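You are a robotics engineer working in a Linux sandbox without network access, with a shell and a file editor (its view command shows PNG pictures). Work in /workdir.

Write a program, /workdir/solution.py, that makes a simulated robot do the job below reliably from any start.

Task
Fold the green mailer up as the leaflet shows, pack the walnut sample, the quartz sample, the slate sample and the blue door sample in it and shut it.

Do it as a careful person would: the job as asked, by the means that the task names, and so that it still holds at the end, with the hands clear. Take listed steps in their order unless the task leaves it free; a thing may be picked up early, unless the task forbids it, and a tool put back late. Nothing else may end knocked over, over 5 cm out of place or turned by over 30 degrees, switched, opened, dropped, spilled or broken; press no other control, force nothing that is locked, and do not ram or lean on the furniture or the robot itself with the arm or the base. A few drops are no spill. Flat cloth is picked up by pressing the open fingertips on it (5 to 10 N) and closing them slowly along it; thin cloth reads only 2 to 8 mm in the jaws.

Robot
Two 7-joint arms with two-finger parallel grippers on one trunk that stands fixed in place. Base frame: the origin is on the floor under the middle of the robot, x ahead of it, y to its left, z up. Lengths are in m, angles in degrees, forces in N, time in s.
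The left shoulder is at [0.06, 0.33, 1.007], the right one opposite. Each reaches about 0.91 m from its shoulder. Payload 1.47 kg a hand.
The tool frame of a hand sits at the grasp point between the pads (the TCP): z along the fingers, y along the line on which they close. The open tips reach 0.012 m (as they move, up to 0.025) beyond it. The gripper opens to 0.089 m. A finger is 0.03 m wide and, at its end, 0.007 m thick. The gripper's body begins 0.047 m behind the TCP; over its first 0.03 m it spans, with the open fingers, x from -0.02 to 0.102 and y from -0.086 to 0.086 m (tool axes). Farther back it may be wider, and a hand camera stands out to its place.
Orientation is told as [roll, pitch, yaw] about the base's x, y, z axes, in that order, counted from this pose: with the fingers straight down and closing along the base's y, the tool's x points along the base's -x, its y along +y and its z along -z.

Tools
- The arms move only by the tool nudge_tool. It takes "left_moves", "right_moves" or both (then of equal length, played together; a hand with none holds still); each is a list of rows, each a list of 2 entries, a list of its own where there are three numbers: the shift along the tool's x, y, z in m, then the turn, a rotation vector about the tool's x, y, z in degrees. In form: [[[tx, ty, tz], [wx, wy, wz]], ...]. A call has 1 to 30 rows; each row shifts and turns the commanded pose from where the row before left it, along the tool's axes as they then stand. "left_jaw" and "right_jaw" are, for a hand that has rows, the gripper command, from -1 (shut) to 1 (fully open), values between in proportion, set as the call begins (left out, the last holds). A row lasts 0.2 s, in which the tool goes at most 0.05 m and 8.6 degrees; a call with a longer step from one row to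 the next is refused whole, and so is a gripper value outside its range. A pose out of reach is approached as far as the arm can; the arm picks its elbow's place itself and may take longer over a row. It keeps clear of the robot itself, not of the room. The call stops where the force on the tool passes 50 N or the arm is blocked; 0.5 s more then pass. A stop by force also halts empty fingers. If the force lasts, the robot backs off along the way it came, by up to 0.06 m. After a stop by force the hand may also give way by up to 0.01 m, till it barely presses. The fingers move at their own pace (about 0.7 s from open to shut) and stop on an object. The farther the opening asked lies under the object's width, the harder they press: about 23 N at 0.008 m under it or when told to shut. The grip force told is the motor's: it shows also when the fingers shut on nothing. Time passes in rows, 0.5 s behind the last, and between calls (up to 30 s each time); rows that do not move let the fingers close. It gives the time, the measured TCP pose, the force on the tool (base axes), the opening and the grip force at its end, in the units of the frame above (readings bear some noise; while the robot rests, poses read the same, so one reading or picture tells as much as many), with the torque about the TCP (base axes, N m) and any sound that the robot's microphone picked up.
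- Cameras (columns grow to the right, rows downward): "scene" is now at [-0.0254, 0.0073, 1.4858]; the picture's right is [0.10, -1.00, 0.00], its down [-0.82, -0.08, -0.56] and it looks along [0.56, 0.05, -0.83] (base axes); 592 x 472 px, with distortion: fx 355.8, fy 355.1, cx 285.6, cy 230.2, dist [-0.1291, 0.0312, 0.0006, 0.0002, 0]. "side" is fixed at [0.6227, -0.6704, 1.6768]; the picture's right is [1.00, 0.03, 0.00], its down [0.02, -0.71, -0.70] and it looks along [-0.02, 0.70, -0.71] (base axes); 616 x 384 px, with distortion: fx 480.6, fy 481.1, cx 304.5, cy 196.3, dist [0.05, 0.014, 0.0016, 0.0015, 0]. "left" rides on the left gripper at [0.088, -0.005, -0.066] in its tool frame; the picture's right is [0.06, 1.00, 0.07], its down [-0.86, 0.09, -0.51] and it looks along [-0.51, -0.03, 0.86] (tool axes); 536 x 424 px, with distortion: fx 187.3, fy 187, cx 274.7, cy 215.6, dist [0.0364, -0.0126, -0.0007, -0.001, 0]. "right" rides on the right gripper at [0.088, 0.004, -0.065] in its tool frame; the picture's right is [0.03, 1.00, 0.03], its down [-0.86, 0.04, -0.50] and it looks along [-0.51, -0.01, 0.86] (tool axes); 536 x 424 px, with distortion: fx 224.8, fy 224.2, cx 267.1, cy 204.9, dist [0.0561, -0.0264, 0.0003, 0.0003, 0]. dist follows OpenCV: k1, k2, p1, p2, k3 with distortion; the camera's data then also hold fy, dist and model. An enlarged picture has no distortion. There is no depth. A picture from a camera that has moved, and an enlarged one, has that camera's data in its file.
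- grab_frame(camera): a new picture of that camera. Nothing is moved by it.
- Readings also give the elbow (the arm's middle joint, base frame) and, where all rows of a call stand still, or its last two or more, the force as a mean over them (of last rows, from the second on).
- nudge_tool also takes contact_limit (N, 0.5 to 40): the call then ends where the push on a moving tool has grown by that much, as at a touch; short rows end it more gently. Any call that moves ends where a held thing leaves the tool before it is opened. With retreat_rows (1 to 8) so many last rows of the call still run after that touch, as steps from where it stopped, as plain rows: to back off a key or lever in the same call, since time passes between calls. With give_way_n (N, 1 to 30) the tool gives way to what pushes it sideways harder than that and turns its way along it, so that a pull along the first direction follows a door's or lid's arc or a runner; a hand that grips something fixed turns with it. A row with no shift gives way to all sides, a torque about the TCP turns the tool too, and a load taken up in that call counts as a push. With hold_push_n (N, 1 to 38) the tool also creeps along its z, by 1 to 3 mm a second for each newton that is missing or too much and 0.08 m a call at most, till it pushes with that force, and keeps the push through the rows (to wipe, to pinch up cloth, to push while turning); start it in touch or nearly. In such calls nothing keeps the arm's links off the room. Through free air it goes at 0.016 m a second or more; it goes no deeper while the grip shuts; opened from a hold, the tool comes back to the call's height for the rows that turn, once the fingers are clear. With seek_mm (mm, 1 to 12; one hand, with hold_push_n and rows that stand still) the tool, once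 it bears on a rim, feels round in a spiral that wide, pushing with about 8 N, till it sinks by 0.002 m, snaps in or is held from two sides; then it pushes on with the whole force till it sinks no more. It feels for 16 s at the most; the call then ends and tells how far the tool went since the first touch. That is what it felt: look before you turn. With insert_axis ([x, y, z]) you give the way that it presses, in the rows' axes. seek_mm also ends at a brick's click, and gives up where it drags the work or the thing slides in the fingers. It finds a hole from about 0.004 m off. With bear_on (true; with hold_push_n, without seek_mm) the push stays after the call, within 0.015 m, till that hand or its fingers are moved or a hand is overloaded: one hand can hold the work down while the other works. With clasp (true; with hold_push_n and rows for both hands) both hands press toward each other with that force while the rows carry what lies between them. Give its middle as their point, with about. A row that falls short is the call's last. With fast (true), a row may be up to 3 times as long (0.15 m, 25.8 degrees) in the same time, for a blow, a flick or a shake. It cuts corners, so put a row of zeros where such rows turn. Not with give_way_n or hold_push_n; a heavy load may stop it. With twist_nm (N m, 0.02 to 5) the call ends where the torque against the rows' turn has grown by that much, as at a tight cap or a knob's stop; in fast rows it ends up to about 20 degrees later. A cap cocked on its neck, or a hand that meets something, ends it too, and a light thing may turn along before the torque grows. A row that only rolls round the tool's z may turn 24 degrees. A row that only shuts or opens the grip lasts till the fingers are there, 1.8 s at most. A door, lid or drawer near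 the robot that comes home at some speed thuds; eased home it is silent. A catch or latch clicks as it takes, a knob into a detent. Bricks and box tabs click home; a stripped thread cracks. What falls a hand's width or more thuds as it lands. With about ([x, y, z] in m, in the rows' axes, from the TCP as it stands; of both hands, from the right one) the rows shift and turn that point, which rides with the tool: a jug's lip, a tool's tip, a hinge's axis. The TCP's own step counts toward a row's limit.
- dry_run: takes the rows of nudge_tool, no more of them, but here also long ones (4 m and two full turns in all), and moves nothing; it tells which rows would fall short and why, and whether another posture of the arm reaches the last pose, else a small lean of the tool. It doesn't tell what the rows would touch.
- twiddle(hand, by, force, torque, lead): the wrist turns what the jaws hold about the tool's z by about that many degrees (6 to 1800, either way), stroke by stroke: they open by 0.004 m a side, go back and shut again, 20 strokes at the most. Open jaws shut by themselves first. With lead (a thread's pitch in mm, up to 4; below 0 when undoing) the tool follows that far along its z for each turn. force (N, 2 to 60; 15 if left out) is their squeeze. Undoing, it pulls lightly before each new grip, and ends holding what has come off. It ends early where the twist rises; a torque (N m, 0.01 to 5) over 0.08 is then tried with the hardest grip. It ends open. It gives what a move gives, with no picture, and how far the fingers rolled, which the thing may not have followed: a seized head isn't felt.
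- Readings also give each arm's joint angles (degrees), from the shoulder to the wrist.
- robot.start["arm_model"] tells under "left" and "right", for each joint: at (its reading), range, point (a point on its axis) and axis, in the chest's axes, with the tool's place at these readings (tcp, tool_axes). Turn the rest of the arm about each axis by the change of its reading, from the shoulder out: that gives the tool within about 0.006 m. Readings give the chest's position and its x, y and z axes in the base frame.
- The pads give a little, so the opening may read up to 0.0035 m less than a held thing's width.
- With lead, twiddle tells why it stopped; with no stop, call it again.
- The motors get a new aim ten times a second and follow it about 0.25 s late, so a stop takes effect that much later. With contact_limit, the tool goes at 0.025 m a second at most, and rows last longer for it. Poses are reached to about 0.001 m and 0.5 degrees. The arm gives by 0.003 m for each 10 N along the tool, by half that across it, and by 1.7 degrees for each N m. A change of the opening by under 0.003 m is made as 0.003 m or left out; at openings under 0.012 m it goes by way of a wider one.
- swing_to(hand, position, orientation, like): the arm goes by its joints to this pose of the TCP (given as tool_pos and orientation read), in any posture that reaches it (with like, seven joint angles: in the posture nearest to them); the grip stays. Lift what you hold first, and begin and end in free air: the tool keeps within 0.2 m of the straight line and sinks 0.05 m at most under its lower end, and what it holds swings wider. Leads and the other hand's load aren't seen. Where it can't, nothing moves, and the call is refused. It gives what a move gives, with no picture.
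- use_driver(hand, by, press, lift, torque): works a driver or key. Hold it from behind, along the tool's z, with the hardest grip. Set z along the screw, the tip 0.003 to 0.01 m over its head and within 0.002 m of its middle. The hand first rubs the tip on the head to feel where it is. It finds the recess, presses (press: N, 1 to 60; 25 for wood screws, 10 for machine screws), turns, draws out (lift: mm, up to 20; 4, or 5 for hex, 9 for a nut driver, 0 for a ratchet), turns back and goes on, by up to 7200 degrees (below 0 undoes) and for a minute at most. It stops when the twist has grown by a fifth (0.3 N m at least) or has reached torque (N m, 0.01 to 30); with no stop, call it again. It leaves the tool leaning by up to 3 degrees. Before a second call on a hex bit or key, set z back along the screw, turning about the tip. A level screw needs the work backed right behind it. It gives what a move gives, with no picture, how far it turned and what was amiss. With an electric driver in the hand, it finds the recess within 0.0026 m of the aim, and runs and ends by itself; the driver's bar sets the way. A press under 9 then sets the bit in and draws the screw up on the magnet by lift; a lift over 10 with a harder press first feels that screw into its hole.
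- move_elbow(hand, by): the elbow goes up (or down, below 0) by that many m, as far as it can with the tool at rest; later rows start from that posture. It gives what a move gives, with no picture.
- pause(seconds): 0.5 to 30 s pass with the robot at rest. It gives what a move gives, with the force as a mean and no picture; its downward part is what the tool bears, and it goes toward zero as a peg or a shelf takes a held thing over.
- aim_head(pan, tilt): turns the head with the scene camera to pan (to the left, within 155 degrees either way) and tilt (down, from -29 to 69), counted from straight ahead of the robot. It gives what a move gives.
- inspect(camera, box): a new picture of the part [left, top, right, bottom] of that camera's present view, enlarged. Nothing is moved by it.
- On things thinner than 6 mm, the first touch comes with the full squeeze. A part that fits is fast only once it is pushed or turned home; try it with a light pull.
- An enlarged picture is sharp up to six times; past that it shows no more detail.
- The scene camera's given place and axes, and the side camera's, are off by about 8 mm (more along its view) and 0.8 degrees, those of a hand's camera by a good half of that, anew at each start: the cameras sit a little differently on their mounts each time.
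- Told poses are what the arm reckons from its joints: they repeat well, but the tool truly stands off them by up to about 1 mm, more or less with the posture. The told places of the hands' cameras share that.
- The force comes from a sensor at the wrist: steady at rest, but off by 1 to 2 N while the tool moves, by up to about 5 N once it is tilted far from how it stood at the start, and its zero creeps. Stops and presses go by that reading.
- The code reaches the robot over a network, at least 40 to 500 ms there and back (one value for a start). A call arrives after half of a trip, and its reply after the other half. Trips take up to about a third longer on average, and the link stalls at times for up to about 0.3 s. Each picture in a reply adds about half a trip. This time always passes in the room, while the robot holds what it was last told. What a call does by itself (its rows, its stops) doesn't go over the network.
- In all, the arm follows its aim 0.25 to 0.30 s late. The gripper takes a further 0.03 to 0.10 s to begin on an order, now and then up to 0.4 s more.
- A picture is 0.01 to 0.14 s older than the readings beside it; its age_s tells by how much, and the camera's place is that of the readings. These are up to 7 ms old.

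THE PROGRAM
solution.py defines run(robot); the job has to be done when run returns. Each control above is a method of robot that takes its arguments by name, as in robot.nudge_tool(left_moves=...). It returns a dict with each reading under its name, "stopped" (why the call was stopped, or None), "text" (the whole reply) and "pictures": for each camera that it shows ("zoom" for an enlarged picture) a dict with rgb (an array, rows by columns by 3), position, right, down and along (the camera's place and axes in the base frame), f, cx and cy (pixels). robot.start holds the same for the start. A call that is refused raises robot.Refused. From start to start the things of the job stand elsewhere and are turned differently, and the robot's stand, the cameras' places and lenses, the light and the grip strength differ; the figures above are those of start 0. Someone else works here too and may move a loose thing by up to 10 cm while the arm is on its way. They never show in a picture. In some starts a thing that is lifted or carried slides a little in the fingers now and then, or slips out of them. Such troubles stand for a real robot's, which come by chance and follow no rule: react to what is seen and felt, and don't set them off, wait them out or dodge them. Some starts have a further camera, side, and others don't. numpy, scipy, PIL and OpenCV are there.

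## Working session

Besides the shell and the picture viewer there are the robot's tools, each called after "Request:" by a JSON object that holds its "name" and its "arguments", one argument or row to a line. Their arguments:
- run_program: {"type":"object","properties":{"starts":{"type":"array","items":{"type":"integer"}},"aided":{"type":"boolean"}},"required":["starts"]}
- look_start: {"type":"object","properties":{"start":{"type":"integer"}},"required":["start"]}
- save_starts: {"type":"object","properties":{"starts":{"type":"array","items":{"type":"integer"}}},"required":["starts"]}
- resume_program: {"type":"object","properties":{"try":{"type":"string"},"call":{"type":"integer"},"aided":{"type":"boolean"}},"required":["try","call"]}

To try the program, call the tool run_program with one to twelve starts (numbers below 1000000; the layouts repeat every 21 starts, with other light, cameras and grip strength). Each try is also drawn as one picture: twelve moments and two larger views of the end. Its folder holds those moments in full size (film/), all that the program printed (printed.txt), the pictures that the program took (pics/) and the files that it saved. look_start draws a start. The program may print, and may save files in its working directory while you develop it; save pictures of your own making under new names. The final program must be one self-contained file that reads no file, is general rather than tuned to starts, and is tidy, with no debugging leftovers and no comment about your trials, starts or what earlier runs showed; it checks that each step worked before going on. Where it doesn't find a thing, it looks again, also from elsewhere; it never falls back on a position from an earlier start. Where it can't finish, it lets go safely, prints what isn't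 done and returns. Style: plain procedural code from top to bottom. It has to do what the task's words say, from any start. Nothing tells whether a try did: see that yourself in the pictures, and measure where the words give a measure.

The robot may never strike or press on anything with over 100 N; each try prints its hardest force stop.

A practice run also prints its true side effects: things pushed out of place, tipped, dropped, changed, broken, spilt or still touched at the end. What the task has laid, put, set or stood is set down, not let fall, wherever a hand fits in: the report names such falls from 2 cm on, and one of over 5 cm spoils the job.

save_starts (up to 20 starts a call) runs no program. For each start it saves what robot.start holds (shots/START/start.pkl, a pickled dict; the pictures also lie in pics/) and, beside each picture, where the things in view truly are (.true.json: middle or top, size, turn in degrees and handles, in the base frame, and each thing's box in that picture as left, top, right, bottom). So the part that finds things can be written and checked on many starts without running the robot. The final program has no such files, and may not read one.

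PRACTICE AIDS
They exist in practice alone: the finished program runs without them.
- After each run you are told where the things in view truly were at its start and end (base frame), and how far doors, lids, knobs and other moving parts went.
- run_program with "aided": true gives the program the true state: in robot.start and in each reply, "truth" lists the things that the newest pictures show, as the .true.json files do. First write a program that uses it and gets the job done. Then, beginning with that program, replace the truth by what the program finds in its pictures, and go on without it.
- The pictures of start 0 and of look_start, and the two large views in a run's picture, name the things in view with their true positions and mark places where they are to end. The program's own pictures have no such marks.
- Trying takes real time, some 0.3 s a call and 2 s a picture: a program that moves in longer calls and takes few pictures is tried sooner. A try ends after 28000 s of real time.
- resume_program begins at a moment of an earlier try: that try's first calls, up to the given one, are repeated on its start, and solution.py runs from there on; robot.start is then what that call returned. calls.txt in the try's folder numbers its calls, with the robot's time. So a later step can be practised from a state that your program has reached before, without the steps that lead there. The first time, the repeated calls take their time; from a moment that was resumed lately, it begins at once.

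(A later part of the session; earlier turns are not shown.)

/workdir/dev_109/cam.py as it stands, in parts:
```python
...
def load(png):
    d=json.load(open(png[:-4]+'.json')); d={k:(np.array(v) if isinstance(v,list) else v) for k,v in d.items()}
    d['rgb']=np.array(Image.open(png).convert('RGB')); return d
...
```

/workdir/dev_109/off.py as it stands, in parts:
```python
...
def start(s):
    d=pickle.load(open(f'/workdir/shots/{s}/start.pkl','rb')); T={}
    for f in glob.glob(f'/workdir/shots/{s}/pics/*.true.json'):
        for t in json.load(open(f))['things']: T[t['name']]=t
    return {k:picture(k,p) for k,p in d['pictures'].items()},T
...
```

View /tmp/m672.png

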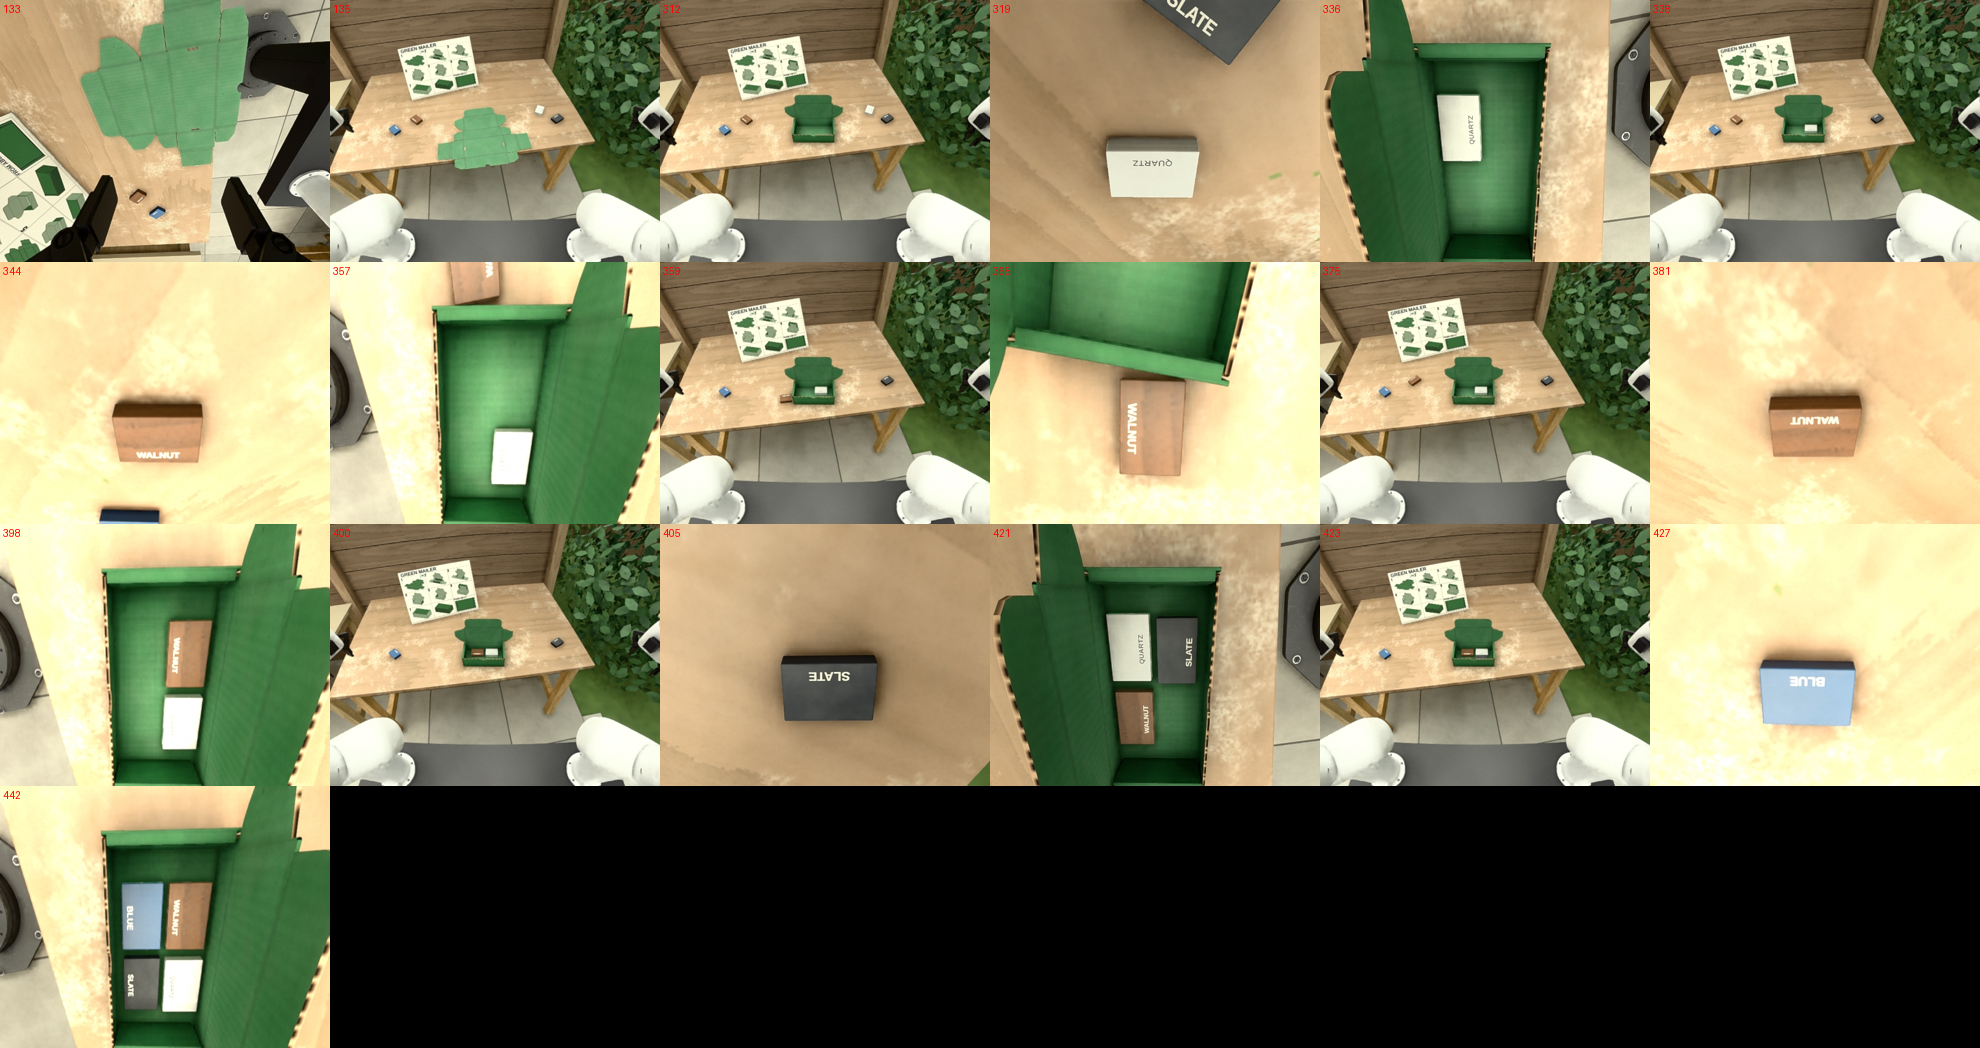

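```bash
cd /workdir && python3 - <<'E'
for r,a in (('110_start674',219),('110_start677',175)):
    L=[l.split() for l in open(f'runs/{r}/calls.txt')]
    t=0;out=[]
    for l in L:
        out.append(f"{l[0]}{l[3][0]}{float(l[1])-t:.1f}"); t=float(l[1])
    print(r,' '.join(out[a-1:]));print()
E
grep -n "def roll_side" -A 64 solution.py; grep -n "#" solution.py | grep -v -- "-----" | cut -c1-170; grep -n "open(\|pickle\|truth\|import " solution.py
```

```text
110_start674 219i0.2 220n4.5 221n2.0 222n1.5 223n3.0 224n2.5 225n4.7 226n3.6 227n1.3 228n1.7 229n5.7 230n5.2 231n4.1 232n2.9 233n3.5 234n2.8 235n2.7 236n1.9 237g0.2 238n4.1 239n2.5 240g0.1 241n3.2 242n1.0 243n1.5 244n2.1 245n2.3 246i0.1 247n3.2 248n2.9 249n1.8 250n3.7 251n1.3 252n1.6 253n5.7 254n5.4 255n3.8 256n2.9 257n3.5 258n2.9 259n2.7 260n1.8 261g0.2 262n4.2 263n2.6 264g0.2 265n2.5 266n1.1 267n1.6 268n2.3 269n1.5 270i0.1 271s2.7 272s1.8 273g0.1 274i3.6 275i1.1 276i1.2 277i1.0 278s5.0 279n1.7 280i0.1 281n3.0 282n1.7 283n1.3 284n5.3 285i0.2 286n3.9 287n4.2 288n1.1 289n1.2 290n2.5 291s4.2 292i0.1 293s3.1 294n1.3 295i0.2 296s8.3 297g0.1 298i3.5 299i1.2 300i1.2 301s3.9 302n1.9 303i0.1 304n3.2 305n1.6 306n1.3 307n6.9 308n1.3 309i0.1 310n4.3 311n4.1 312n1.1 313n1.3 314n2.5 315s3.9 316i0.1 317s3.1 318n1.3 319i0.2 320s8.3 321g0.2 322i3.4 323i1.1 324s3.4 325n2.5 326i0.2 327n3.0 328n1.6 329n1.3 330n6.9 331n1.3 332i0.2 333n3.9 334n4.2 335n1.1 336n1.3 337n2.5 338s4.1 339i0.1 340s3.8 341n2.0 342i0.2 343s7.9 344g0.1 345i3.4 346s4.0 347n1.1 348i0.1 349n3.0 350n1.7 351n1.3 352n4.9 353i0.1 354n3.8 355n3.9 356n1.1 357n1.3 358n2.5 359s4.4 360i0.1 361s3.7 362n2.1 363i0.1 364s8.2 365g0.1 366i3.3 367i1.9 368i1.8 369a3.2 370g0.3 371i3.1 372i1.9 373i1.9 374a3.5 375g0.1 376i3.3 377i1.9 378i1.8 379a3.2 380g0.1 381n4.6 382n2.0 383n1.7 384n4.1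 385n1.3 386n6.7 387n1.3 388n2.1 389n1.9 390n2.2 391n3.0 392n1.1 393n1.5 394n2.0 395n2.1 396i0.1 397n4.0 398n2.1 399n1.7 400n3.7 401n6.7 402n5.6 403n3.9 404n1.9 405n1.4 406n2.1 407n1.5 408i0.2 409n4.3 410n2.0 411n1.7 412n2.9 413n6.9 414n5.6 415n4.7 416n1.8 417n1.5 418n2.3 419n2.2 420i0.2 421n3.8 422n2.9 423n1.9 424n1.2 425n1.1 426n1.0 427n1.1 428n1.1 429n1.1 430n1.0 431n1.1 432n0.9 433n0.9 434n0.9 435n1.5 436n0.9 437n1.4 438n1.4 439n0.9 440n0.9 441n1.4 442n1.5 443n2.7 444p3.6 445n1.7 446n1.1 447n3.9 448i0.1 449i0.9 450n3.1 451n2.4 452n1.5 453n1.4 454n2.3 455n1.3 456s2.7 457s1.7

110_start677 175i0.1 176n4.3 177n2.0 178n1.5 179n2.8 180n2.4 181n3.8 182n2.9 183n1.3 184n1.6 185n5.7 186n5.2 187n3.8 188n2.8 189n3.5 190n2.8 191n2.6 192n1.8 193g0.1 194n4.1 195n2.4 196g0.1 197n2.3 198n1.0 199n1.5 200n2.1 201n1.4 202i0.1 203n3.1 204n2.0 205n1.9 206n2.8 207n1.2 208n1.7 209n5.6 210n5.2 211n3.9 212n3.6 213n3.4 214n2.8 215n3.5 216n1.8 217g0.1 218n4.0 219n2.5 220g0.0 221n2.4 222n1.1 223n1.4 224n2.2 225n2.2 226i0.1 227s2.6 228s2.0 229g0.0 230i3.6 231i1.1 232i1.1 233i1.0 234s4.3 235n2.4 236i0.1 237n3.1 238n1.6 239n1.2 240n1.2 241n2.1 242s2.4 243g0.1 244i3.6 245i1.1 246i1.1 247i1.1 248s3.5 249n1.0 250i0.1 251n3.0 252n1.6 253n1.2 254n5.1 255i0.0 256n3.8 257n4.1 258n1.1 259n1.2 260n2.4 261s4.1 262i0.1 263s3.7 264n2.1 265i0.0 266s8.5 267g0.1 268i3.5 269i1.1 270i1.1 271s2.5 272n1.6 273i0.1 274n3.0 275n2.4 276n1.2 277n6.9 278i0.0 279n3.8 280n4.2 281n1.0 282n1.2 283n2.4 284s4.3 285i0.0 286s3.0 287n1.2 288i0.1 289s8.1 290g0.1 291i3.3 292i1.0 293s3.4 294n1.0 295i0.1 296n2.9 297n1.7 298n1.4 299n6.4 300i0.1 301n3.7 302n4.1 303n1.0 304n1.2 305n2.4 306s4.3 307i0.1 308s2.9 309n1.4 310i0.0 311s8.6 312g0.1 313i3.5 314s3.8 315n1.1 316i0.0 317n3.0 318n1.6 319n1.3 320n4.8 321i0.1 322n3.7 323n3.8 324n1.1 325n1.2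 326n2.6 327s4.3 328i0.0 329s3.0 330n1.2 331i0.1 332s7.8 333g0.0 334i3.3 335i1.9 336i1.8 337a3.0 338g0.1 339i3.2 340i1.9 341i1.7 342a3.3 343g0.1 344i3.1 345i1.9 346i1.9 347a3.1 348g0.1 349n4.5 350n2.0 351n1.8 352n4.2 353n1.3 354n6.6 355n1.2 356n2.1 357n1.6 358n2.3 359n2.8 360n1.2 361n1.4 362n2.0 363n2.9 364i0.0 365n4.6 366n2.1 367n1.8 368n2.8 369n6.6 370n5.7 371n3.8 372n1.0 373n1.5 374n2.0 375n2.3 376i0.1 377n4.2 378n2.0 379n1.9 380n2.8 381n6.6 382n5.6 383n3.9 384n1.0 385n1.5 386n2.1 387n1.6 388i0.1 389n2.8 390n2.2 391n1.1 392n1.1 393n1.0 394n1.0 395n1.1 396n1.0 397n1.0 398n1.0 399n1.1 400n0.8 401n0.8 402n0.8 403n1.5 404n0.8 405n1.4 406n0.8 407n0.9 408n0.8 409n1.4 410n1.4 411n2.9 412p3.6 413n1.7 414n1.0 415n3.8 416i0.1 417i0.7 418n2.9 419n3.0 420n1.3 421n1.4 422n2.2 423n1.2 424s2.7 425s2.4

1282:def roll_side(hand):
1283-    """Raises a side flap, presses its top flat, rolls its inner wall over the ears and presses its tab into the slot."""
1284-    s, holder = SIDE[hand], OTHER[hand]
1285-    creases = hand + " outer", hand + " top", hand + " inner"
1286-    beside = grid(at(s * 110, 0, 0, DOWN)[0], G["yaw"], (4, 40), 4).reshape(-1, 3)
1287-
1288-    def edge(side, u, z, pitch=0):
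1289-        """The pose that puts the fingertip's outer (1) or inner (-1) edge there."""
1290-        axes = sided(hand, pitch)
1291-        return at(*(np.array([s * u, -20, z]) - side * 15 * axes[:, 0]), axes)
1292-
1293-    def under(outer, bend, pitch):
1294-        turn, shift = panel_pose(creases[2], dict(zip(creases, (outer, bend, bend))))
1295-        u, _, z = turn @ [s * 203, 0, 0] + shift
1296-        return edge(-1, s * u, z, pitch)
1297-
1298-    pinch_front(holder, 45, 25)
1299-    pressing = steady(holder, 45, 25, press=9)
1300-    if G["folds"].get(holder + " outer", 0) < 80:
1301-        # While the back wall leans out, its ear stands too high for the side wall to close over it.
1302-        beyond = at(s * 200, 110, 125, sided(hand, 70))
1303-        go({holder: pressing, hand: [aside(hand), beyond, behind_wing(hand, 0, 8, 72)]}, jaws={hand: 0})
1304-        go({hand: behind_wing(hand, 0, 0, 97)}, step=12, wait=3)
1305-        go({hand: [behind_wing(hand, 0, 0, back) for back in (92, 89, 87, 85, 83)] + [behind_wing(hand, 0, 8, 78), beyond, aside(hand)]})
1306-    if G["folds"].get(creases[0], 0) < 20:
1307-        go({hand: [edge(1, 270, 60, 42), edge(1, 261, 4, 42)], holder: [steady(holder, 45, 25), steady(holder, 45, 25, tilt=9)]},
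1308-           step=20, turn=4, jaws={hand: 0}, wait=1)
1309-        go({hand: edge(1, 218, 4, 42)}, step=15)
1310-        go({holder: [steady(holder, 45, 25), pressing]}, turn=3, wait=1)
1311-        lift = (10, 5, 42), (20, 7, 42), (35, 8, 40), (50, 8, 35), (65, 8, 25), (80, 8, 15), (90, 10, 10), (90, 20, 10)
1312-        go({hand: [under(*key) for key in lift] + [edge(1, 96, 80, 10), edge(1, 95, 70, 3)]}, step=10)
1313-    else:
1314-        go({hand: [edge(1, 270, 60, 40), edge(1, 225, 4, 40)], holder: pressing}, step=20, jaws={hand: 0})
1315-        lift = (170, 23), (135, 27), (112, 42), (102, 48), (102, 60), (98, 68), (85, 74), (80, 75)
1316-        go({hand: [edge(-1, *key, 40) for key in lift] + [edge(1, 99, 58, 20), edge(1, 96, 59, 3)]}, step=6, turn=4)
1317-    if G["folds"].get(creases[1]):
1318-        go({hand: edge(1, 84, 50)}, step=2)
1319-    else:
1320-        go({hand: [edge(1, 95, 60, -11), edge(1, 95, 44, -11)]}, step=3, turn=3, wait=12)
1321-        if local(measured(hand)[0])[2] < 50:
1322-            raise Hindered("the side wall wasn't felt")
1323-        G["folds"][creases[1]] = 50
1324-        go({hand: [edge(1, 90, 45, -6), edge(1, 84, 46)]}, step=1, wait=3)
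1325-    go({hand: [edge(1, *key) for key in ((70, 38), (67, 21), (72, 8))]}, step=5, contact_limit=25)
1326-    G["click"] = False
1327-    for depth in (12, 16, 20, 24):
1328-        if not G["click"]:
1329-            braced = pressing[0] + rot(UP, G["yaw"]) @ [-s * depth, 0, 0], pressing[1]
1330-            go({hand: [edge(1, *key, -3) for key in ((80, 11), (90, 15), (91 + depth, 15))], holder: [pressing, pressing, braced]}, step=3, wait=2)
1331-            go({hand: edge(1, 93 + depth, 3, -3)}, step=2, wait=4)
1332-            go({hand: edge(1, 86, 6, -3), holder: pressing}, step=2)
1333-    lookout = edge(1, 68, 76)
1334-    go({hand: [edge(1, 72, 18), lookout]}, wait=3)
1335-    seated = not shows_green(grab(hand), beside)
1336-    if seated:
1337-        go({hand: [edge(1, 112, z) for z in (72, 67, 63, 59, 55, 51, 47, 43)]}, wait=8)
1338-        height = local(measured(hand)[0])[2]
1339-        go({hand: [edge(1, 112, z) for z in (50, 57, 64, 74)] + [lookout]}, wait=3)
1340-        seated = height < (63 if G["click"] else 61) and not shows_green(grab(hand), beside)
1341-    go({hand: [at(s * 97, -18, 100, sided(hand, 0)), aside(hand)]})
1342-    leave_front(holder, 45, 25)
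1343-    G["folds"].update(zip(creases, (89.5, 94, 85.4) if seated else (40, 50, 66)))
1344-    if seated:
1345-        G["folds"].update({hand + " front ear": 89.5, hand + " back ear": 89.5}, front=89, back=89)
1346-    locate()
148:# Panel: parent, a point of its crease, the way it folds, and its outline on the flat blank.
213:# Concave corners of the blank, for the left and the right fingertip, between which it can neither slip nor turn.
1005:    # A fingertip that judders on the table ends the move early, so the stroke is taken up again from there.
1149:    # Rocking makes the blank slide a little toward the edge.
1189:    # From here on the ears bear on the side flaps and have to give way.
1301:        # While the back wall leans out, its ear stands too high for the side wall to close over it.
1406:    # The sample is high only while it passes the wall, so that elsewhere it can't fall far.
1544:    # Once the tuck is inside, the jaws widen, so that the lid can't wedge between them.
1553:        # A lid that has been part way down yields, so that folding the tuck would push the box away.
7:import cv2
8:import numpy as np
9:from scipy import ndimage
10:from scipy.spatial.transform import Rotation
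```

View /workdir/runs/110_start674/film.png

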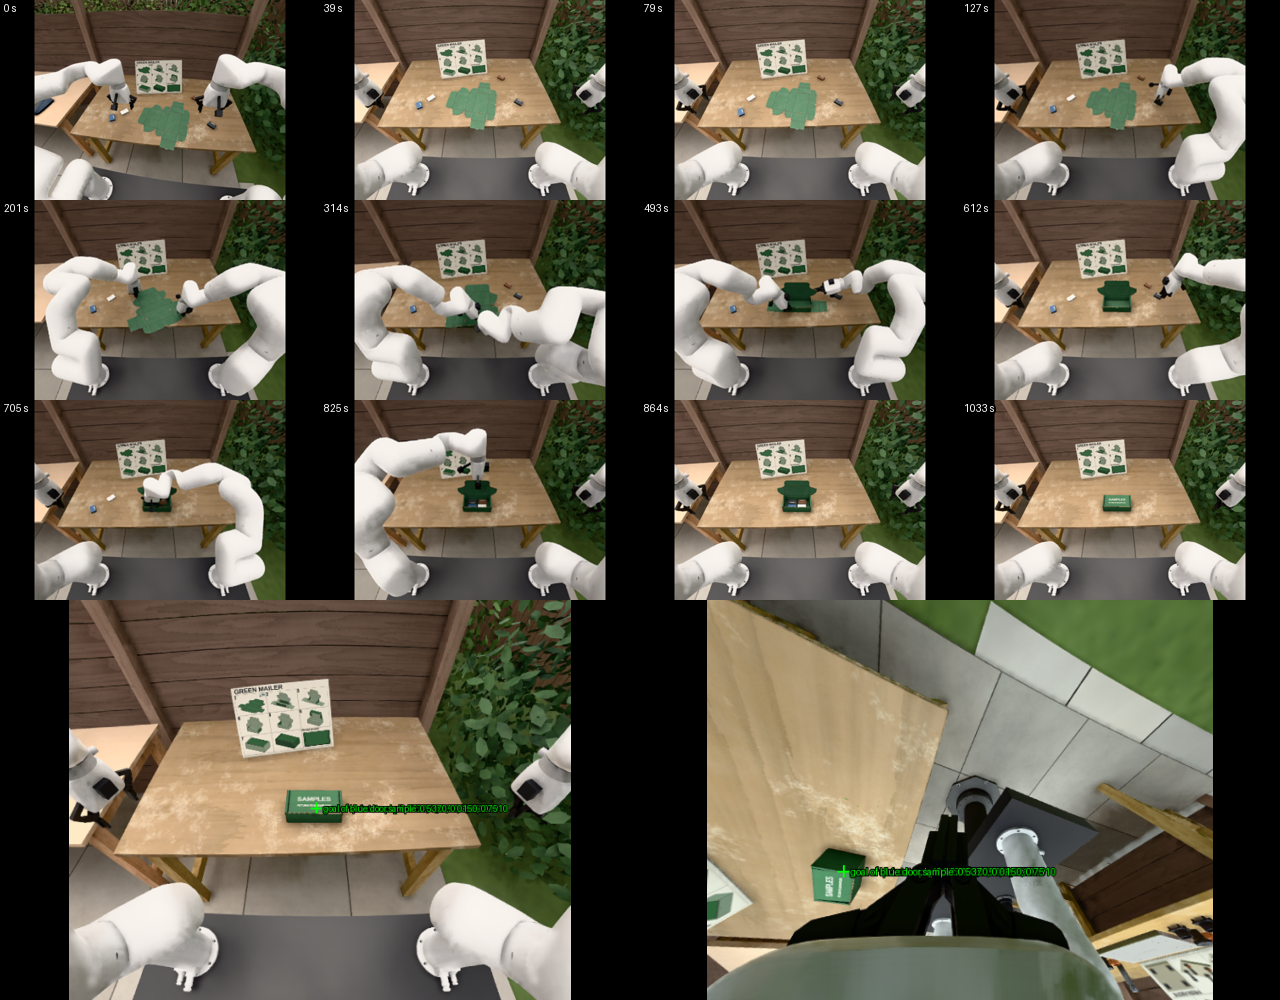

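```bash
cd /workdir && cat > solution.py <<'E'
def run(robot):
    print(robot.start["text"])
E
```

```text
(no output)
```

Request:
{"name": "resume_program", "arguments": {
  "try": "110_start674",
  "call": 101
}}

```text
start 674: the program ran to its end; ended at 201 s after 0 calls; force stops 1, the hardest at 50 N; side effects: sample mailer right front ear is still touched; sample mailer lid is still touched; sample mailer left dust is still touched; picture: runs/111_start674/film.png
truly, at the start (base frame, m): green mailer middle [0.56, -0.015, 0.749], turned -8.0 degrees; walnut sample middle [0.838, -0.192, 0.756], turned 51.0 degrees; green mailer inside top [0.56, -0.011, 0.751], turned -8.0 degrees; quartz sample middle [0.595, 0.378, 0.756], turned 135.0 degrees; slate sample middle [0.56, -0.297, 0.756], turned 52.0 degrees; blue door sample middle [0.524, 0.455, 0.756], turned 29.0 degrees; green mailer left lid wing middle [0.475, 0.158, 0.749], turned to 0.0 degrees (shut 90.0, open 0.0); green mailer tuck flap middle [0.593, 0.217, 0.749], turned to -0.0 degrees (shut 90.0, open 0.0); green mailer lid middle [0.582, 0.143, 0.749], turned to -0.0 degrees (shut 90.0, open 0.0); green mailer left back ear middle [0.455, 0.08, 0.749], turned to 0.0 degrees (shut 90.0, open 0.0); green mailer left front ear middle [0.432, -0.077, 0.749], turned to -0.0 degrees (shut 90.0, open 0.0); green mailer front wall middle [0.548, -0.094, 0.749], turned to 0.0 degrees (shut 90.0, open 0.0); green mailer back wall middle [0.571, 0.065, 0.749], turned to -0.0 degrees (shut 90.0, open 0.0); green mailer left outer wall middle [0.433, 0.003, 0.749], turned to -0.0 degrees (shut 90.0, open 0.0); green mailer left wall top middle [0.401, 0.008, 0.749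], turned to -0.0 degrees (shut 90.0, open 0.0); green mailer left inner wall middle [0.37, 0.012, 0.749], turned to -0.0 degrees (shut 90.0, open 0.0)
truly, at the end (base frame, m): green mailer middle [0.458, 0.004, 0.75], turned -64.0 degrees; walnut sample middle [0.739, -0.24, 0.756], turned 51.0 degrees; green mailer inside top [0.461, 0.006, 0.751], turned -64.0 degrees; quartz sample middle [0.595, 0.378, 0.756], turned 135.0 degrees; slate sample middle [0.621, -0.305, 0.756], turned 50.0 degrees; blue door sample middle [0.488, 0.491, 0.756], turned 30.0 degrees; green mailer right front ear middle [0.437, -0.136, 0.75], turned to -0.0 degrees (shut 90.0, open 0.0); green mailer left lid wing middle [0.555, 0.171, 0.75], turned to 0.0 degrees (shut 90.0, open 0.0); green mailer right wall top middle [0.527, -0.14, 0.75], turned to -0.0 degrees (shut 90.0, open 0.0); green mailer right outer wall middle [0.513, -0.111, 0.75], turned to 0.0 degrees (shut 90.0, open 0.0); green mailer right inner wall middle [0.54, -0.168, 0.75], turned to -0.0 degrees (shut 90.0, open 0.0); green mailer tuck flap middle [0.669, 0.106, 0.75], turned to 0.0 degrees (shut 90.0, open 0.0); green mailer lid middle [0.601, 0.073, 0.75], turned to -0.0 degrees (shut 90.0, open 0.0); green mailer left back ear middle [0.478, 0.144, 0.75], turned to 0.0 degrees (shut 90.0, open 0.0); green mailer front wall middle [0.385, -0.03, 0.75], turned to -0.0 degrees (shut 90.0, open 0.0); green mailer right back ear middle [0.58, -0.068, 0.75], turned to 0.0 degrees (shut 90.0, open 0.0)
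truly, parts that move: green mailer left lid wing turns from 90 (shut) to 0 (open) degrees: 0 at the start, 0 to 0 on the way, 0 at the end; green mailer tuck flap turns from 90 (shut) to 0 (open) degrees: -0 at the start, -0 to -0 on the way, 0 at the end; green mailer lid turns from 90 (shut) to 0 (open) degrees: -0 at the start, -0 to -0 on the way, -0 at the end; green mailer left back ear turns from 90 (shut) to 0 (open) degrees: 0 at the start, 0 to 0 on the way, 0 at the end; green mailer left front ear turns from 90 (shut) to 0 (open) degrees: -0 at the start, -0 to -0 on the way, 0 at the end; green mailer front wall turns from 90 (shut) to 0 (open) degrees: 0 at the start, 0 to 0 on the way, -0 at the end; green mailer back wall turns from 90 (shut) to 0 (open) degrees: -0 at the start, -0 to -0 on the way, -0 at the end; green mailer left outer wall turns from 90 (shut) to 0 (open) degrees: -0 at the start, -0 to -0 on the way, 0 at the end
time_s: 200.6
left_tool_pos: [0.6141, 0.182, 0.7729]
left_orientation: [-0.1, 0.1, -155.2]
left_ft_force: [-2.2, 3.5, 6.2]
left_moment: [-0.01, 0.02, 0.0]
left_width: 0.0
left_grasp_force: 23.0
left_joint angles: [9.2, 34.5, 6.5, 103.0, -5.6, 42.8, 43.5]
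left_elbow: [0.2649, 0.2909, 1.2189]
right_tool_pos: [0.4496, -0.1639, 0.7725]
right_orientation: [0.3, 0.1, -155.4]
right_ft_force: [2.2, -0.6, 3.6]
right_moment: [0.02, -0.06, -0.01]
right_width: 0.0
right_grasp_force: 22.2
right_joint angles: [30.9, 12.5, -7.4, 138.8, 2.6, 28.7, -3.3]
right_elbow: [0.1619, -0.2769, 1.2819]
left joints allow a turn about the tool's z of: [250.0, -170.0]
right joints allow a turn about the tool's z of: [220.0, -180.0]
chest position: [-0.0001, 0.0, 1.0069]
chest axes: [[1.0, 0.0, 0.0002], [0.0, 1.0, 0.0], [-0.0002, 0.0, 1.0]]
head pan, tilt: [0.1, 50.0]
stops so far: 1, the hardest at 50 N
```

```bash
cd /workdir && cp final_109.py solution.py && cmp solution.py runs/110_start678/solution.py && echo restored
```

```text
restored
```

```bash
cd /workdir && grep -n "def feel_table" -A 19 final_109.py; grep -n "def reach(" -A 19 final_109.py; cat > solution.py <<'E'
def run(robot):
    print(robot.start["text"])
E
```

```text
673:def feel_table():
674-    """Finds the blank, and the table's height by touching it."""
675-    eye = turn_head(0)["place"]
676-    for _ in range(3):
677-        spot_mailer(turn_head(0))
678-        locate(height=True)
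679-        middle = at(*MIDDLE, CARD, DOWN)[0]
680-        hand = "left" if middle[1] > 0 else "right"
681-        axes = upright(hand, middle)
682-        move({hand: (middle + 70 * UP, axes)}, jaws={hand: 0}, wait=2)
683-        move({hand: (middle - 70 * UP, axes)}, step=5, contact_limit=4)
684-        felt, z = G["reply"]["stopped"], measured(hand)[0][2] - lowest(axes) - CARD
685-        move({hand: shifted(hand, [0, 0, 120])})
686-        rest(hand)
687-        if felt:
688-            G["origin"] = eye + (G["origin"] - eye) * (z - eye[2]) / (G["origin"][2] - eye[2])
689-            return
690-    raise Unfinished("the table wasn't felt")
691-
692-
565:def reach(hand, pose):
566-    """Swings the arm to a pose in its elbow-up posture."""
567-    bearing, turn = wrist_turn(hand, pose)
568-    like = [-bearing, 10, 0, 115, 0, 55, turn]
569-    for _ in range(2):
570-        try:
571-            return swing(hand, pose, like)
572-        except G["robot"].Refused:
573-            point, axes = G["aim"][hand]
574-            move({hand: [(np.array([*point[:2], 1000]), axes), (shoulder(hand) + [380, -100 * SIDE[hand], 0], axes)]})
575-    raise Hindered("the arm finds no way")
576-
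577-
578-def rest(*hands):
579-    for hand in hands:
580-        pose = shoulder(hand) + [280, -190 * SIDE[hand], -20], tool(-70 * SIDE[hand])
581-        if np.linalg.norm(G["aim"][hand][0] - pose[0]) > 5:
582-            reach(hand, pose)
583-
584-
```

Request:
{"name": "resume_program", "arguments": {
  "try": "110_start674",
  "call": 9
}}

```text
start 674: the program ran to its end; ended at 21 s after 0 calls; force stops 0; side effects: none; picture: runs/112_start674/film.png
truly, at the start (base frame, m): green mailer middle [0.56, -0.015, 0.749], turned -8.0 degrees; walnut sample middle [0.838, -0.192, 0.756], turned 51.0 degrees; green mailer inside top [0.56, -0.011, 0.751], turned -8.0 degrees; quartz sample middle [0.595, 0.378, 0.756], turned 135.0 degrees; slate sample middle [0.56, -0.297, 0.756], turned 52.0 degrees; blue door sample middle [0.524, 0.455, 0.756], turned 29.0 degrees; green mailer left lid wing middle [0.475, 0.158, 0.749], turned to 0.0 degrees (shut 90.0, open 0.0); green mailer tuck flap middle [0.593, 0.217, 0.749], turned to -0.0 degrees (shut 90.0, open 0.0); green mailer lid middle [0.582, 0.143, 0.749], turned to -0.0 degrees (shut 90.0, open 0.0); green mailer left back ear middle [0.455, 0.08, 0.749], turned to 0.0 degrees (shut 90.0, open 0.0); green mailer left front ear middle [0.432, -0.077, 0.749], turned to -0.0 degrees (shut 90.0, open 0.0); green mailer front wall middle [0.548, -0.094, 0.749], turned to 0.0 degrees (shut 90.0, open 0.0); green mailer back wall middle [0.571, 0.065, 0.749], turned to -0.0 degrees (shut 90.0, open 0.0); green mailer left outer wall middle [0.433, 0.003, 0.749], turned to -0.0 degrees (shut 90.0, open 0.0); green mailer left wall top middle [0.401, 0.008, 0.749], turned to -0.0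 degrees (shut 90.0, open 0.0); green mailer left inner wall middle [0.37, 0.012, 0.749], turned to -0.0 degrees (shut 90.0, open 0.0)
truly, at the end (base frame, m): green mailer middle [0.56, -0.015, 0.749], turned -8.0 degrees; walnut sample middle [0.838, -0.192, 0.756], turned 51.0 degrees; green mailer inside top [0.56, -0.011, 0.751], turned -8.0 degrees; quartz sample middle [0.595, 0.378, 0.756], turned 135.0 degrees; slate sample middle [0.56, -0.297, 0.756], turned 52.0 degrees; blue door sample middle [0.524, 0.455, 0.756], turned 29.0 degrees; green mailer back wall middle [0.571, 0.065, 0.749], turned to -0.0 degrees (shut 90.0, open 0.0); green mailer left back ear middle [0.455, 0.08, 0.75], turned to 0.0 degrees (shut 90.0, open 0.0); green mailer lid middle [0.582, 0.143, 0.75], turned to 0.0 degrees (shut 90.0, open 0.0); green mailer front wall middle [0.548, -0.095, 0.75], turned to -0.0 degrees (shut 90.0, open 0.0); green mailer left outer wall middle [0.434, 0.003, 0.75], turned to 0.0 degrees (shut 90.0, open 0.0); green mailer right back ear middle [0.687, 0.046, 0.75], turned to 0.0 degrees (shut 90.0, open 0.0); green mailer right outer wall middle [0.686, -0.033, 0.75], turned to 0.0 degrees (shut 90.0, open 0.0); green mailer left lid wing middle [0.476, 0.158, 0.75], turned to 0.0 degrees (shut 90.0, open 0.0); green mailer left wall top middle [0.402, 0.008, 0.75], turned to -0.0 degrees (shut 90.0, open 0.0); green mailer left front ear middle [0.432, -0.077, 0.75], turned to 0.0 degrees (shut 90.0, open 0.0)
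truly, parts that move: green mailer left lid wing turns from 90 (shut) to 0 (open) degrees: 0 at the start, 0 to 0 on the way, 0 at the end; green mailer tuck flap turns from 90 (shut) to 0 (open) degrees: -0 at the start, -0 to -0 on the way, -0 at the end; green mailer lid turns from 90 (shut) to 0 (open) degrees: -0 at the start, -0 to -0 on the way, 0 at the end; green mailer left back ear turns from 90 (shut) to 0 (open) degrees: 0 at the start, 0 to 0 on the way, 0 at the end; green mailer left front ear turns from 90 (shut) to 0 (open) degrees: -0 at the start, -0 to -0 on the way, 0 at the end; green mailer front wall turns from 90 (shut) to 0 (open) degrees: 0 at the start, 0 to 0 on the way, -0 at the end; green mailer back wall turns from 90 (shut) to 0 (open) degrees: -0 at the start, -0 to -0 on the way, -0 at the end; green mailer left outer wall turns from 90 (shut) to 0 (open) degrees: -0 at the start, -0 to -0 on the way, 0 at the end
time_s: 21.3
left_tool_pos: [0.5575, 0.0277, 0.8959]
left_orientation: [0.2, 0.1, 148.9]
left_ft_force: [-0.3, 0.1, -0.5]
left_moment: [-0.02, -0.06, 0.0]
left_width: 0.0
left_grasp_force: 23.0
left_joint angles: [6.3, 28.1, 30.2, 95.2, -15.5, 60.8, 10.1]
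left_elbow: [0.2339, 0.2839, 1.2439]
right_tool_pos: [0.3401, -0.5198, 1.0115]
right_orientation: [-0.1, -0.1, 110.2]
right_ft_force: [-0.4, 0.0, -0.2]
right_moment: [0.01, -0.07, 0.0]
right_width: 0.0889
right_grasp_force: 0.0
right_joint angles: [-34.4, -27.2, 0.2, 135.3, 0.2, 71.9, 35.4]
right_elbow: [-0.0121, -0.2809, 1.2919]
left joints allow a turn about the tool's z of: [210.0, -180.0]
chest position: [-0.0, 0.0, 1.0069]
chest axes: [[1.0, 0.0, -0.0001], [0.0, 1.0, 0.0], [0.0001, 0.0, 1.0]]
head pan, tilt: [0.1, 50.0]
```

Request:
{"name": "resume_program", "arguments": {
  "try": "110_start674",
  "call": 62
}}

```text
start 674: the program ran to its end; ended at 123 s after 0 calls; force stops 1, the hardest at 50 N; side effects: none; picture: runs/113_start674/film.png
truly, at the start (base frame, m): green mailer middle [0.56, -0.015, 0.749], turned -8.0 degrees; walnut sample middle [0.838, -0.192, 0.756], turned 51.0 degrees; green mailer inside top [0.56, -0.011, 0.751], turned -8.0 degrees; quartz sample middle [0.595, 0.378, 0.756], turned 135.0 degrees; slate sample middle [0.56, -0.297, 0.756], turned 52.0 degrees; blue door sample middle [0.524, 0.455, 0.756], turned 29.0 degrees; green mailer left lid wing middle [0.475, 0.158, 0.749], turned to 0.0 degrees (shut 90.0, open 0.0); green mailer tuck flap middle [0.593, 0.217, 0.749], turned to -0.0 degrees (shut 90.0, open 0.0); green mailer lid middle [0.582, 0.143, 0.749], turned to -0.0 degrees (shut 90.0, open 0.0); green mailer left back ear middle [0.455, 0.08, 0.749], turned to 0.0 degrees (shut 90.0, open 0.0); green mailer left front ear middle [0.432, -0.077, 0.749], turned to -0.0 degrees (shut 90.0, open 0.0); green mailer front wall middle [0.548, -0.094, 0.749], turned to 0.0 degrees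 (shut 90.0, open 0.0); green mailer back wall middle [0.571, 0.065, 0.749], turned to -0.0 degrees (shut 90.0, open 0.0); green mailer left outer wall middle [0.433, 0.003, 0.749], turned to -0.0 degrees (shut 90.0, open 0.0); green mailer left wall top middle [0.401, 0.008, 0.749], turned to -0.0 degrees (shut 90.0, open 0.0); green mailer left inner wall middle [0.37, 0.012, 0.749], turned to -0.0 degrees (shut 90.0, open 0.0)
truly, at the end (base frame, m): green mailer middle [0.56, -0.015, 0.749], turned -8.0 degrees; walnut sample middle [0.838, -0.192, 0.756], turned 51.0 degrees; green mailer inside top [0.56, -0.011, 0.751], turned -8.0 degrees; quartz sample middle [0.595, 0.378, 0.756], turned 135.0 degrees; slate sample middle [0.56, -0.297, 0.756], turned 52.0 degrees; blue door sample middle [0.488, 0.491, 0.756], turned 30.0 degrees; green mailer front wall middle [0.548, -0.095, 0.75], turned to -0.0 degrees (shut 90.0, open 0.0); green mailer right front ear middle [0.665, -0.11, 0.75], turned to 0.0 degrees (shut 90.0, open 0.0); green mailer left front ear middle [0.432, -0.077, 0.75], turned to 0.0 degrees (shut 90.0, open 0.0); green mailer right outer wall middle [0.686, -0.033, 0.75], turned to 0.0 degrees (shut 90.0, open 0.0); green mailer right wall top middle [0.718, -0.038, 0.75], turned to -0.0 degrees (shut 90.0, open 0.0); green mailer right inner wall middle [0.749, -0.042, 0.75], turned to -0.0 degrees (shut 90.0, open 0.0); green mailer left outer wall middle [0.434, 0.003, 0.75], turned to 0.0 degrees (shut 90.0, open 0.0); green mailer left wall top middle [0.402, 0.008, 0.75], turned to -0.0 degrees (shut 90.0, open 0.0); green mailer back wall middle [0.571, 0.065, 0.749], turned to -0.0 degrees (shut 90.0, open 0.0); green mailer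 left inner wall middle [0.37, 0.012, 0.75], turned to -0.0 degrees (shut 90.0, open 0.0)
truly, parts that move: green mailer left lid wing turns from 90 (shut) to 0 (open) degrees: 0 at the start, 0 to 0 on the way, 0 at the end; green mailer tuck flap turns from 90 (shut) to 0 (open) degrees: -0 at the start, -0 to -0 on the way, -0 at the end; green mailer lid turns from 90 (shut) to 0 (open) degrees: -0 at the start, -0 to -0 on the way, 0 at the end; green mailer left back ear turns from 90 (shut) to 0 (open) degrees: 0 at the start, 0 to 0 on the way, 0 at the end; green mailer left front ear turns from 90 (shut) to 0 (open) degrees: -0 at the start, -0 to -0 on the way, 0 at the end; green mailer front wall turns from 90 (shut) to 0 (open) degrees: 0 at the start, 0 to 0 on the way, -0 at the end; green mailer back wall turns from 90 (shut) to 0 (open) degrees: -0 at the start, -0 to -0 on the way, -0 at the end; green mailer left outer wall turns from 90 (shut) to 0 (open) degrees: -0 at the start, -0 to -0 on the way, 0 at the end
time_s: 123.1
left_tool_pos: [0.34, 0.5197, 1.0112]
left_orientation: [0.0, 0.2, -110.0]
left_ft_force: [0.0, 0.5, 0.0]
left_moment: [-0.06, 0.0, 0.0]
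left_width: 0.0821
left_grasp_force: 0.1
left_joint angles: [-34.6, -27.4, 0.5, 135.6, 0.1, 71.6, 35.7]
left_elbow: [-0.0121, 0.2799, 1.2909]
right_tool_pos: [0.5602, -0.2945, 0.8985]
right_orientation: [0.1, -0.1, -129.0]
right_ft_force: [-0.2, -0.4, -0.4]
right_moment: [0.07, -0.04, 0.0]
right_width: 0.0889
right_grasp_force: 0.0
right_joint angles: [2.5, 10.2, 1.7, 116.1, -0.5, 53.7, -46.6]
right_elbow: [0.1639, -0.3239, 1.2859]
chest position: [-0.0, 0.0, 1.0069]
chest axes: [[1.0, 0.0001, 0.0], [-0.0001, 1.0, 0.0], [0.0, 0.0, 1.0]]
head pan, tilt: [0.1, 50.0]
stops so far: 1, the hardest at 50 N
```

```bash
cd /workdir && cp final_109.py solution.py && echo restored
```

```text
restored
```

```bash
cd /workdir && cat > solution.py <<'E'
def run(robot):
    print("\n".join(l for l in robot.start["text"].split("\n") if not any(w in l for w in ("chest", "elbow", "allow", "head"))))
E
python3 - <<'E'
import glob,json
from PIL import Image, ImageDraw
d='/workdir/runs/110_start674'
fs=[f for f in sorted(glob.glob(d+'/pics/*.json')) if 22<int(f.split('/')[-1][:3])<80 and ('scene' in f or json.load(open(f))['position'][2]<1.35)]
W,H=480,380
M=Image.new('RGB',(W*4,H*((len(fs)+3)//4)))
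for k,f in enumerate(fs):
    im=Image.open(f[:-4]+'png').convert('RGB').resize((W,H)); ImageDraw.Draw(im).text((3,3),f.split('/')[-1],fill='red')
    M.paste(im,(k%4*W,k//4*H)); print(f[-16:],json.load(open(f))['position'])
M.save('/tmp/m674.png')
E
```

```text
s/024_scene.json [-0.0183, 0.0003, 1.4941]
s/026_scene.json [-0.0182, 0.0003, 1.4941]
s/027_scene.json [-0.0182, 0.0003, 1.4941]
cs/036_left.json [0.5673, 0.377, 0.9617]
cs/037_zoom.json [0.5673, 0.377, 0.9617]
s/050_scene.json [-0.0182, 0.0003, 1.4941]
cs/059_zoom.json [0.5067, 0.3445, 0.9615]
s/072_scene.json [-0.0182, 0.0003, 1.4941]
```

Request:
{"name": "resume_program", "arguments": {
  "try": "110_start674",
  "call": 34
}}

```text
start 674: the program ran to its end; ended at 70 s after 0 calls; force stops 1, the hardest at 50 N; side effects: none; picture: runs/114_start674/film.png
truly, at the start (base frame, m): green mailer middle [0.56, -0.015, 0.749], turned -8.0 degrees; walnut sample middle [0.838, -0.192, 0.756], turned 51.0 degrees; green mailer inside top [0.56, -0.011, 0.751], turned -8.0 degrees; quartz sample middle [0.595, 0.378, 0.756], turned 135.0 degrees; slate sample middle [0.56, -0.297, 0.756], turned 52.0 degrees; blue door sample middle [0.524, 0.455, 0.756], turned 29.0 degrees; green mailer left lid wing middle [0.475, 0.158, 0.749], turned to 0.0 degrees (shut 90.0, open 0.0); green mailer tuck flap middle [0.593, 0.217, 0.749], turned to -0.0 degrees (shut 90.0, open 0.0); green mailer lid middle [0.582, 0.143, 0.749], turned to -0.0 degrees (shut 90.0, open 0.0); green mailer left back ear middle [0.455, 0.08, 0.749], turned to 0.0 degrees (shut 90.0, open 0.0); green mailer left front ear middle [0.432, -0.077, 0.749], turned to -0.0 degrees (shut 90.0, open 0.0);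 green mailer front wall middle [0.548, -0.094, 0.749], turned to 0.0 degrees (shut 90.0, open 0.0); green mailer back wall middle [0.571, 0.065, 0.749], turned to -0.0 degrees (shut 90.0, open 0.0); green mailer left outer wall middle [0.433, 0.003, 0.749], turned to -0.0 degrees (shut 90.0, open 0.0); green mailer left wall top middle [0.401, 0.008, 0.749], turned to -0.0 degrees (shut 90.0, open 0.0); green mailer left inner wall middle [0.37, 0.012, 0.749], turned to -0.0 degrees (shut 90.0, open 0.0)
truly, at the end (base frame, m): green mailer middle [0.56, -0.015, 0.749], turned -8.0 degrees; walnut sample middle [0.838, -0.192, 0.756], turned 51.0 degrees; green mailer inside top [0.56, -0.011, 0.751], turned -8.0 degrees; quartz sample middle [0.595, 0.378, 0.756], turned 135.0 degrees; slate sample middle [0.56, -0.297, 0.756], turned 52.0 degrees; blue door sample middle [0.464, 0.422, 0.756], turned 30.0 degrees; green mailer tuck flap middle [0.593, 0.217, 0.75], turned to -0.0 degrees (shut 90.0, open 0.0); green mailer left lid wing middle [0.476, 0.158, 0.75], turned to 0.0 degrees (shut 90.0, open 0.0); green mailer lid middle [0.582, 0.143, 0.75], turned to 0.0 degrees (shut 90.0, open 0.0); green mailer right lid wing middle [0.69, 0.128, 0.75], turned to 0.0 degrees (shut 90.0, open 0.0); green mailer left back ear middle [0.455, 0.08, 0.75], turned to 0.0 degrees (shut 90.0, open 0.0); green mailer back wall middle [0.571, 0.065, 0.749], turned to -0.0 degrees (shut 90.0, open 0.0)
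truly, parts that move: green mailer left lid wing turns from 90 (shut) to 0 (open) degrees: 0 at the start, 0 to 0 on the way, 0 at the end; green mailer tuck flap turns from 90 (shut) to 0 (open) degrees: -0 at the start, -0 to -0 on the way, -0 at the end; green mailer lid turns from 90 (shut) to 0 (open) degrees: -0 at the start, -0 to -0 on the way, 0 at the end; green mailer left back ear turns from 90 (shut) to 0 (open) degrees: 0 at the start, 0 to 0 on the way, 0 at the end; green mailer left front ear turns from 90 (shut) to 0 (open) degrees: -0 at the start, -0 to -0 on the way, 0 at the end; green mailer front wall turns from 90 (shut) to 0 (open) degrees: 0 at the start, 0 to 0 on the way, -0 at the end; green mailer back wall turns from 90 (shut) to 0 (open) degrees: -0 at the start, -0 to -0 on the way, -0 at the end; green mailer left outer wall turns from 90 (shut) to 0 (open) degrees: -0 at the start, -0 to -0 on the way, 0 at the end
time_s: 70.2
left_tool_pos: [0.5192, 0.4882, 0.7831]
left_orientation: [-0.1, -0.1, 120.0]
left_ft_force: [-0.2, 0.2, 0.4]
left_moment: [-0.02, -0.04, 0.01]
left_width: 0.0551
left_grasp_force: 0.1
left_joint angles: [-20.2, 19.8, 1.3, 125.0, -1.0, 35.2, -78.2]
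right_tool_pos: [0.34, -0.5202, 1.0112]
right_orientation: [-0.2, -0.1, 109.7]
right_ft_force: [-0.1, -0.1, -0.3]
right_moment: [0.01, -0.01, 0.0]
right_width: 0.0889
right_grasp_force: 0.0
right_joint angles: [-34.3, -27.2, 0.0, 135.4, 0.2, 71.8, 35.9]
stops so far: 1, the hardest at 50 N
```

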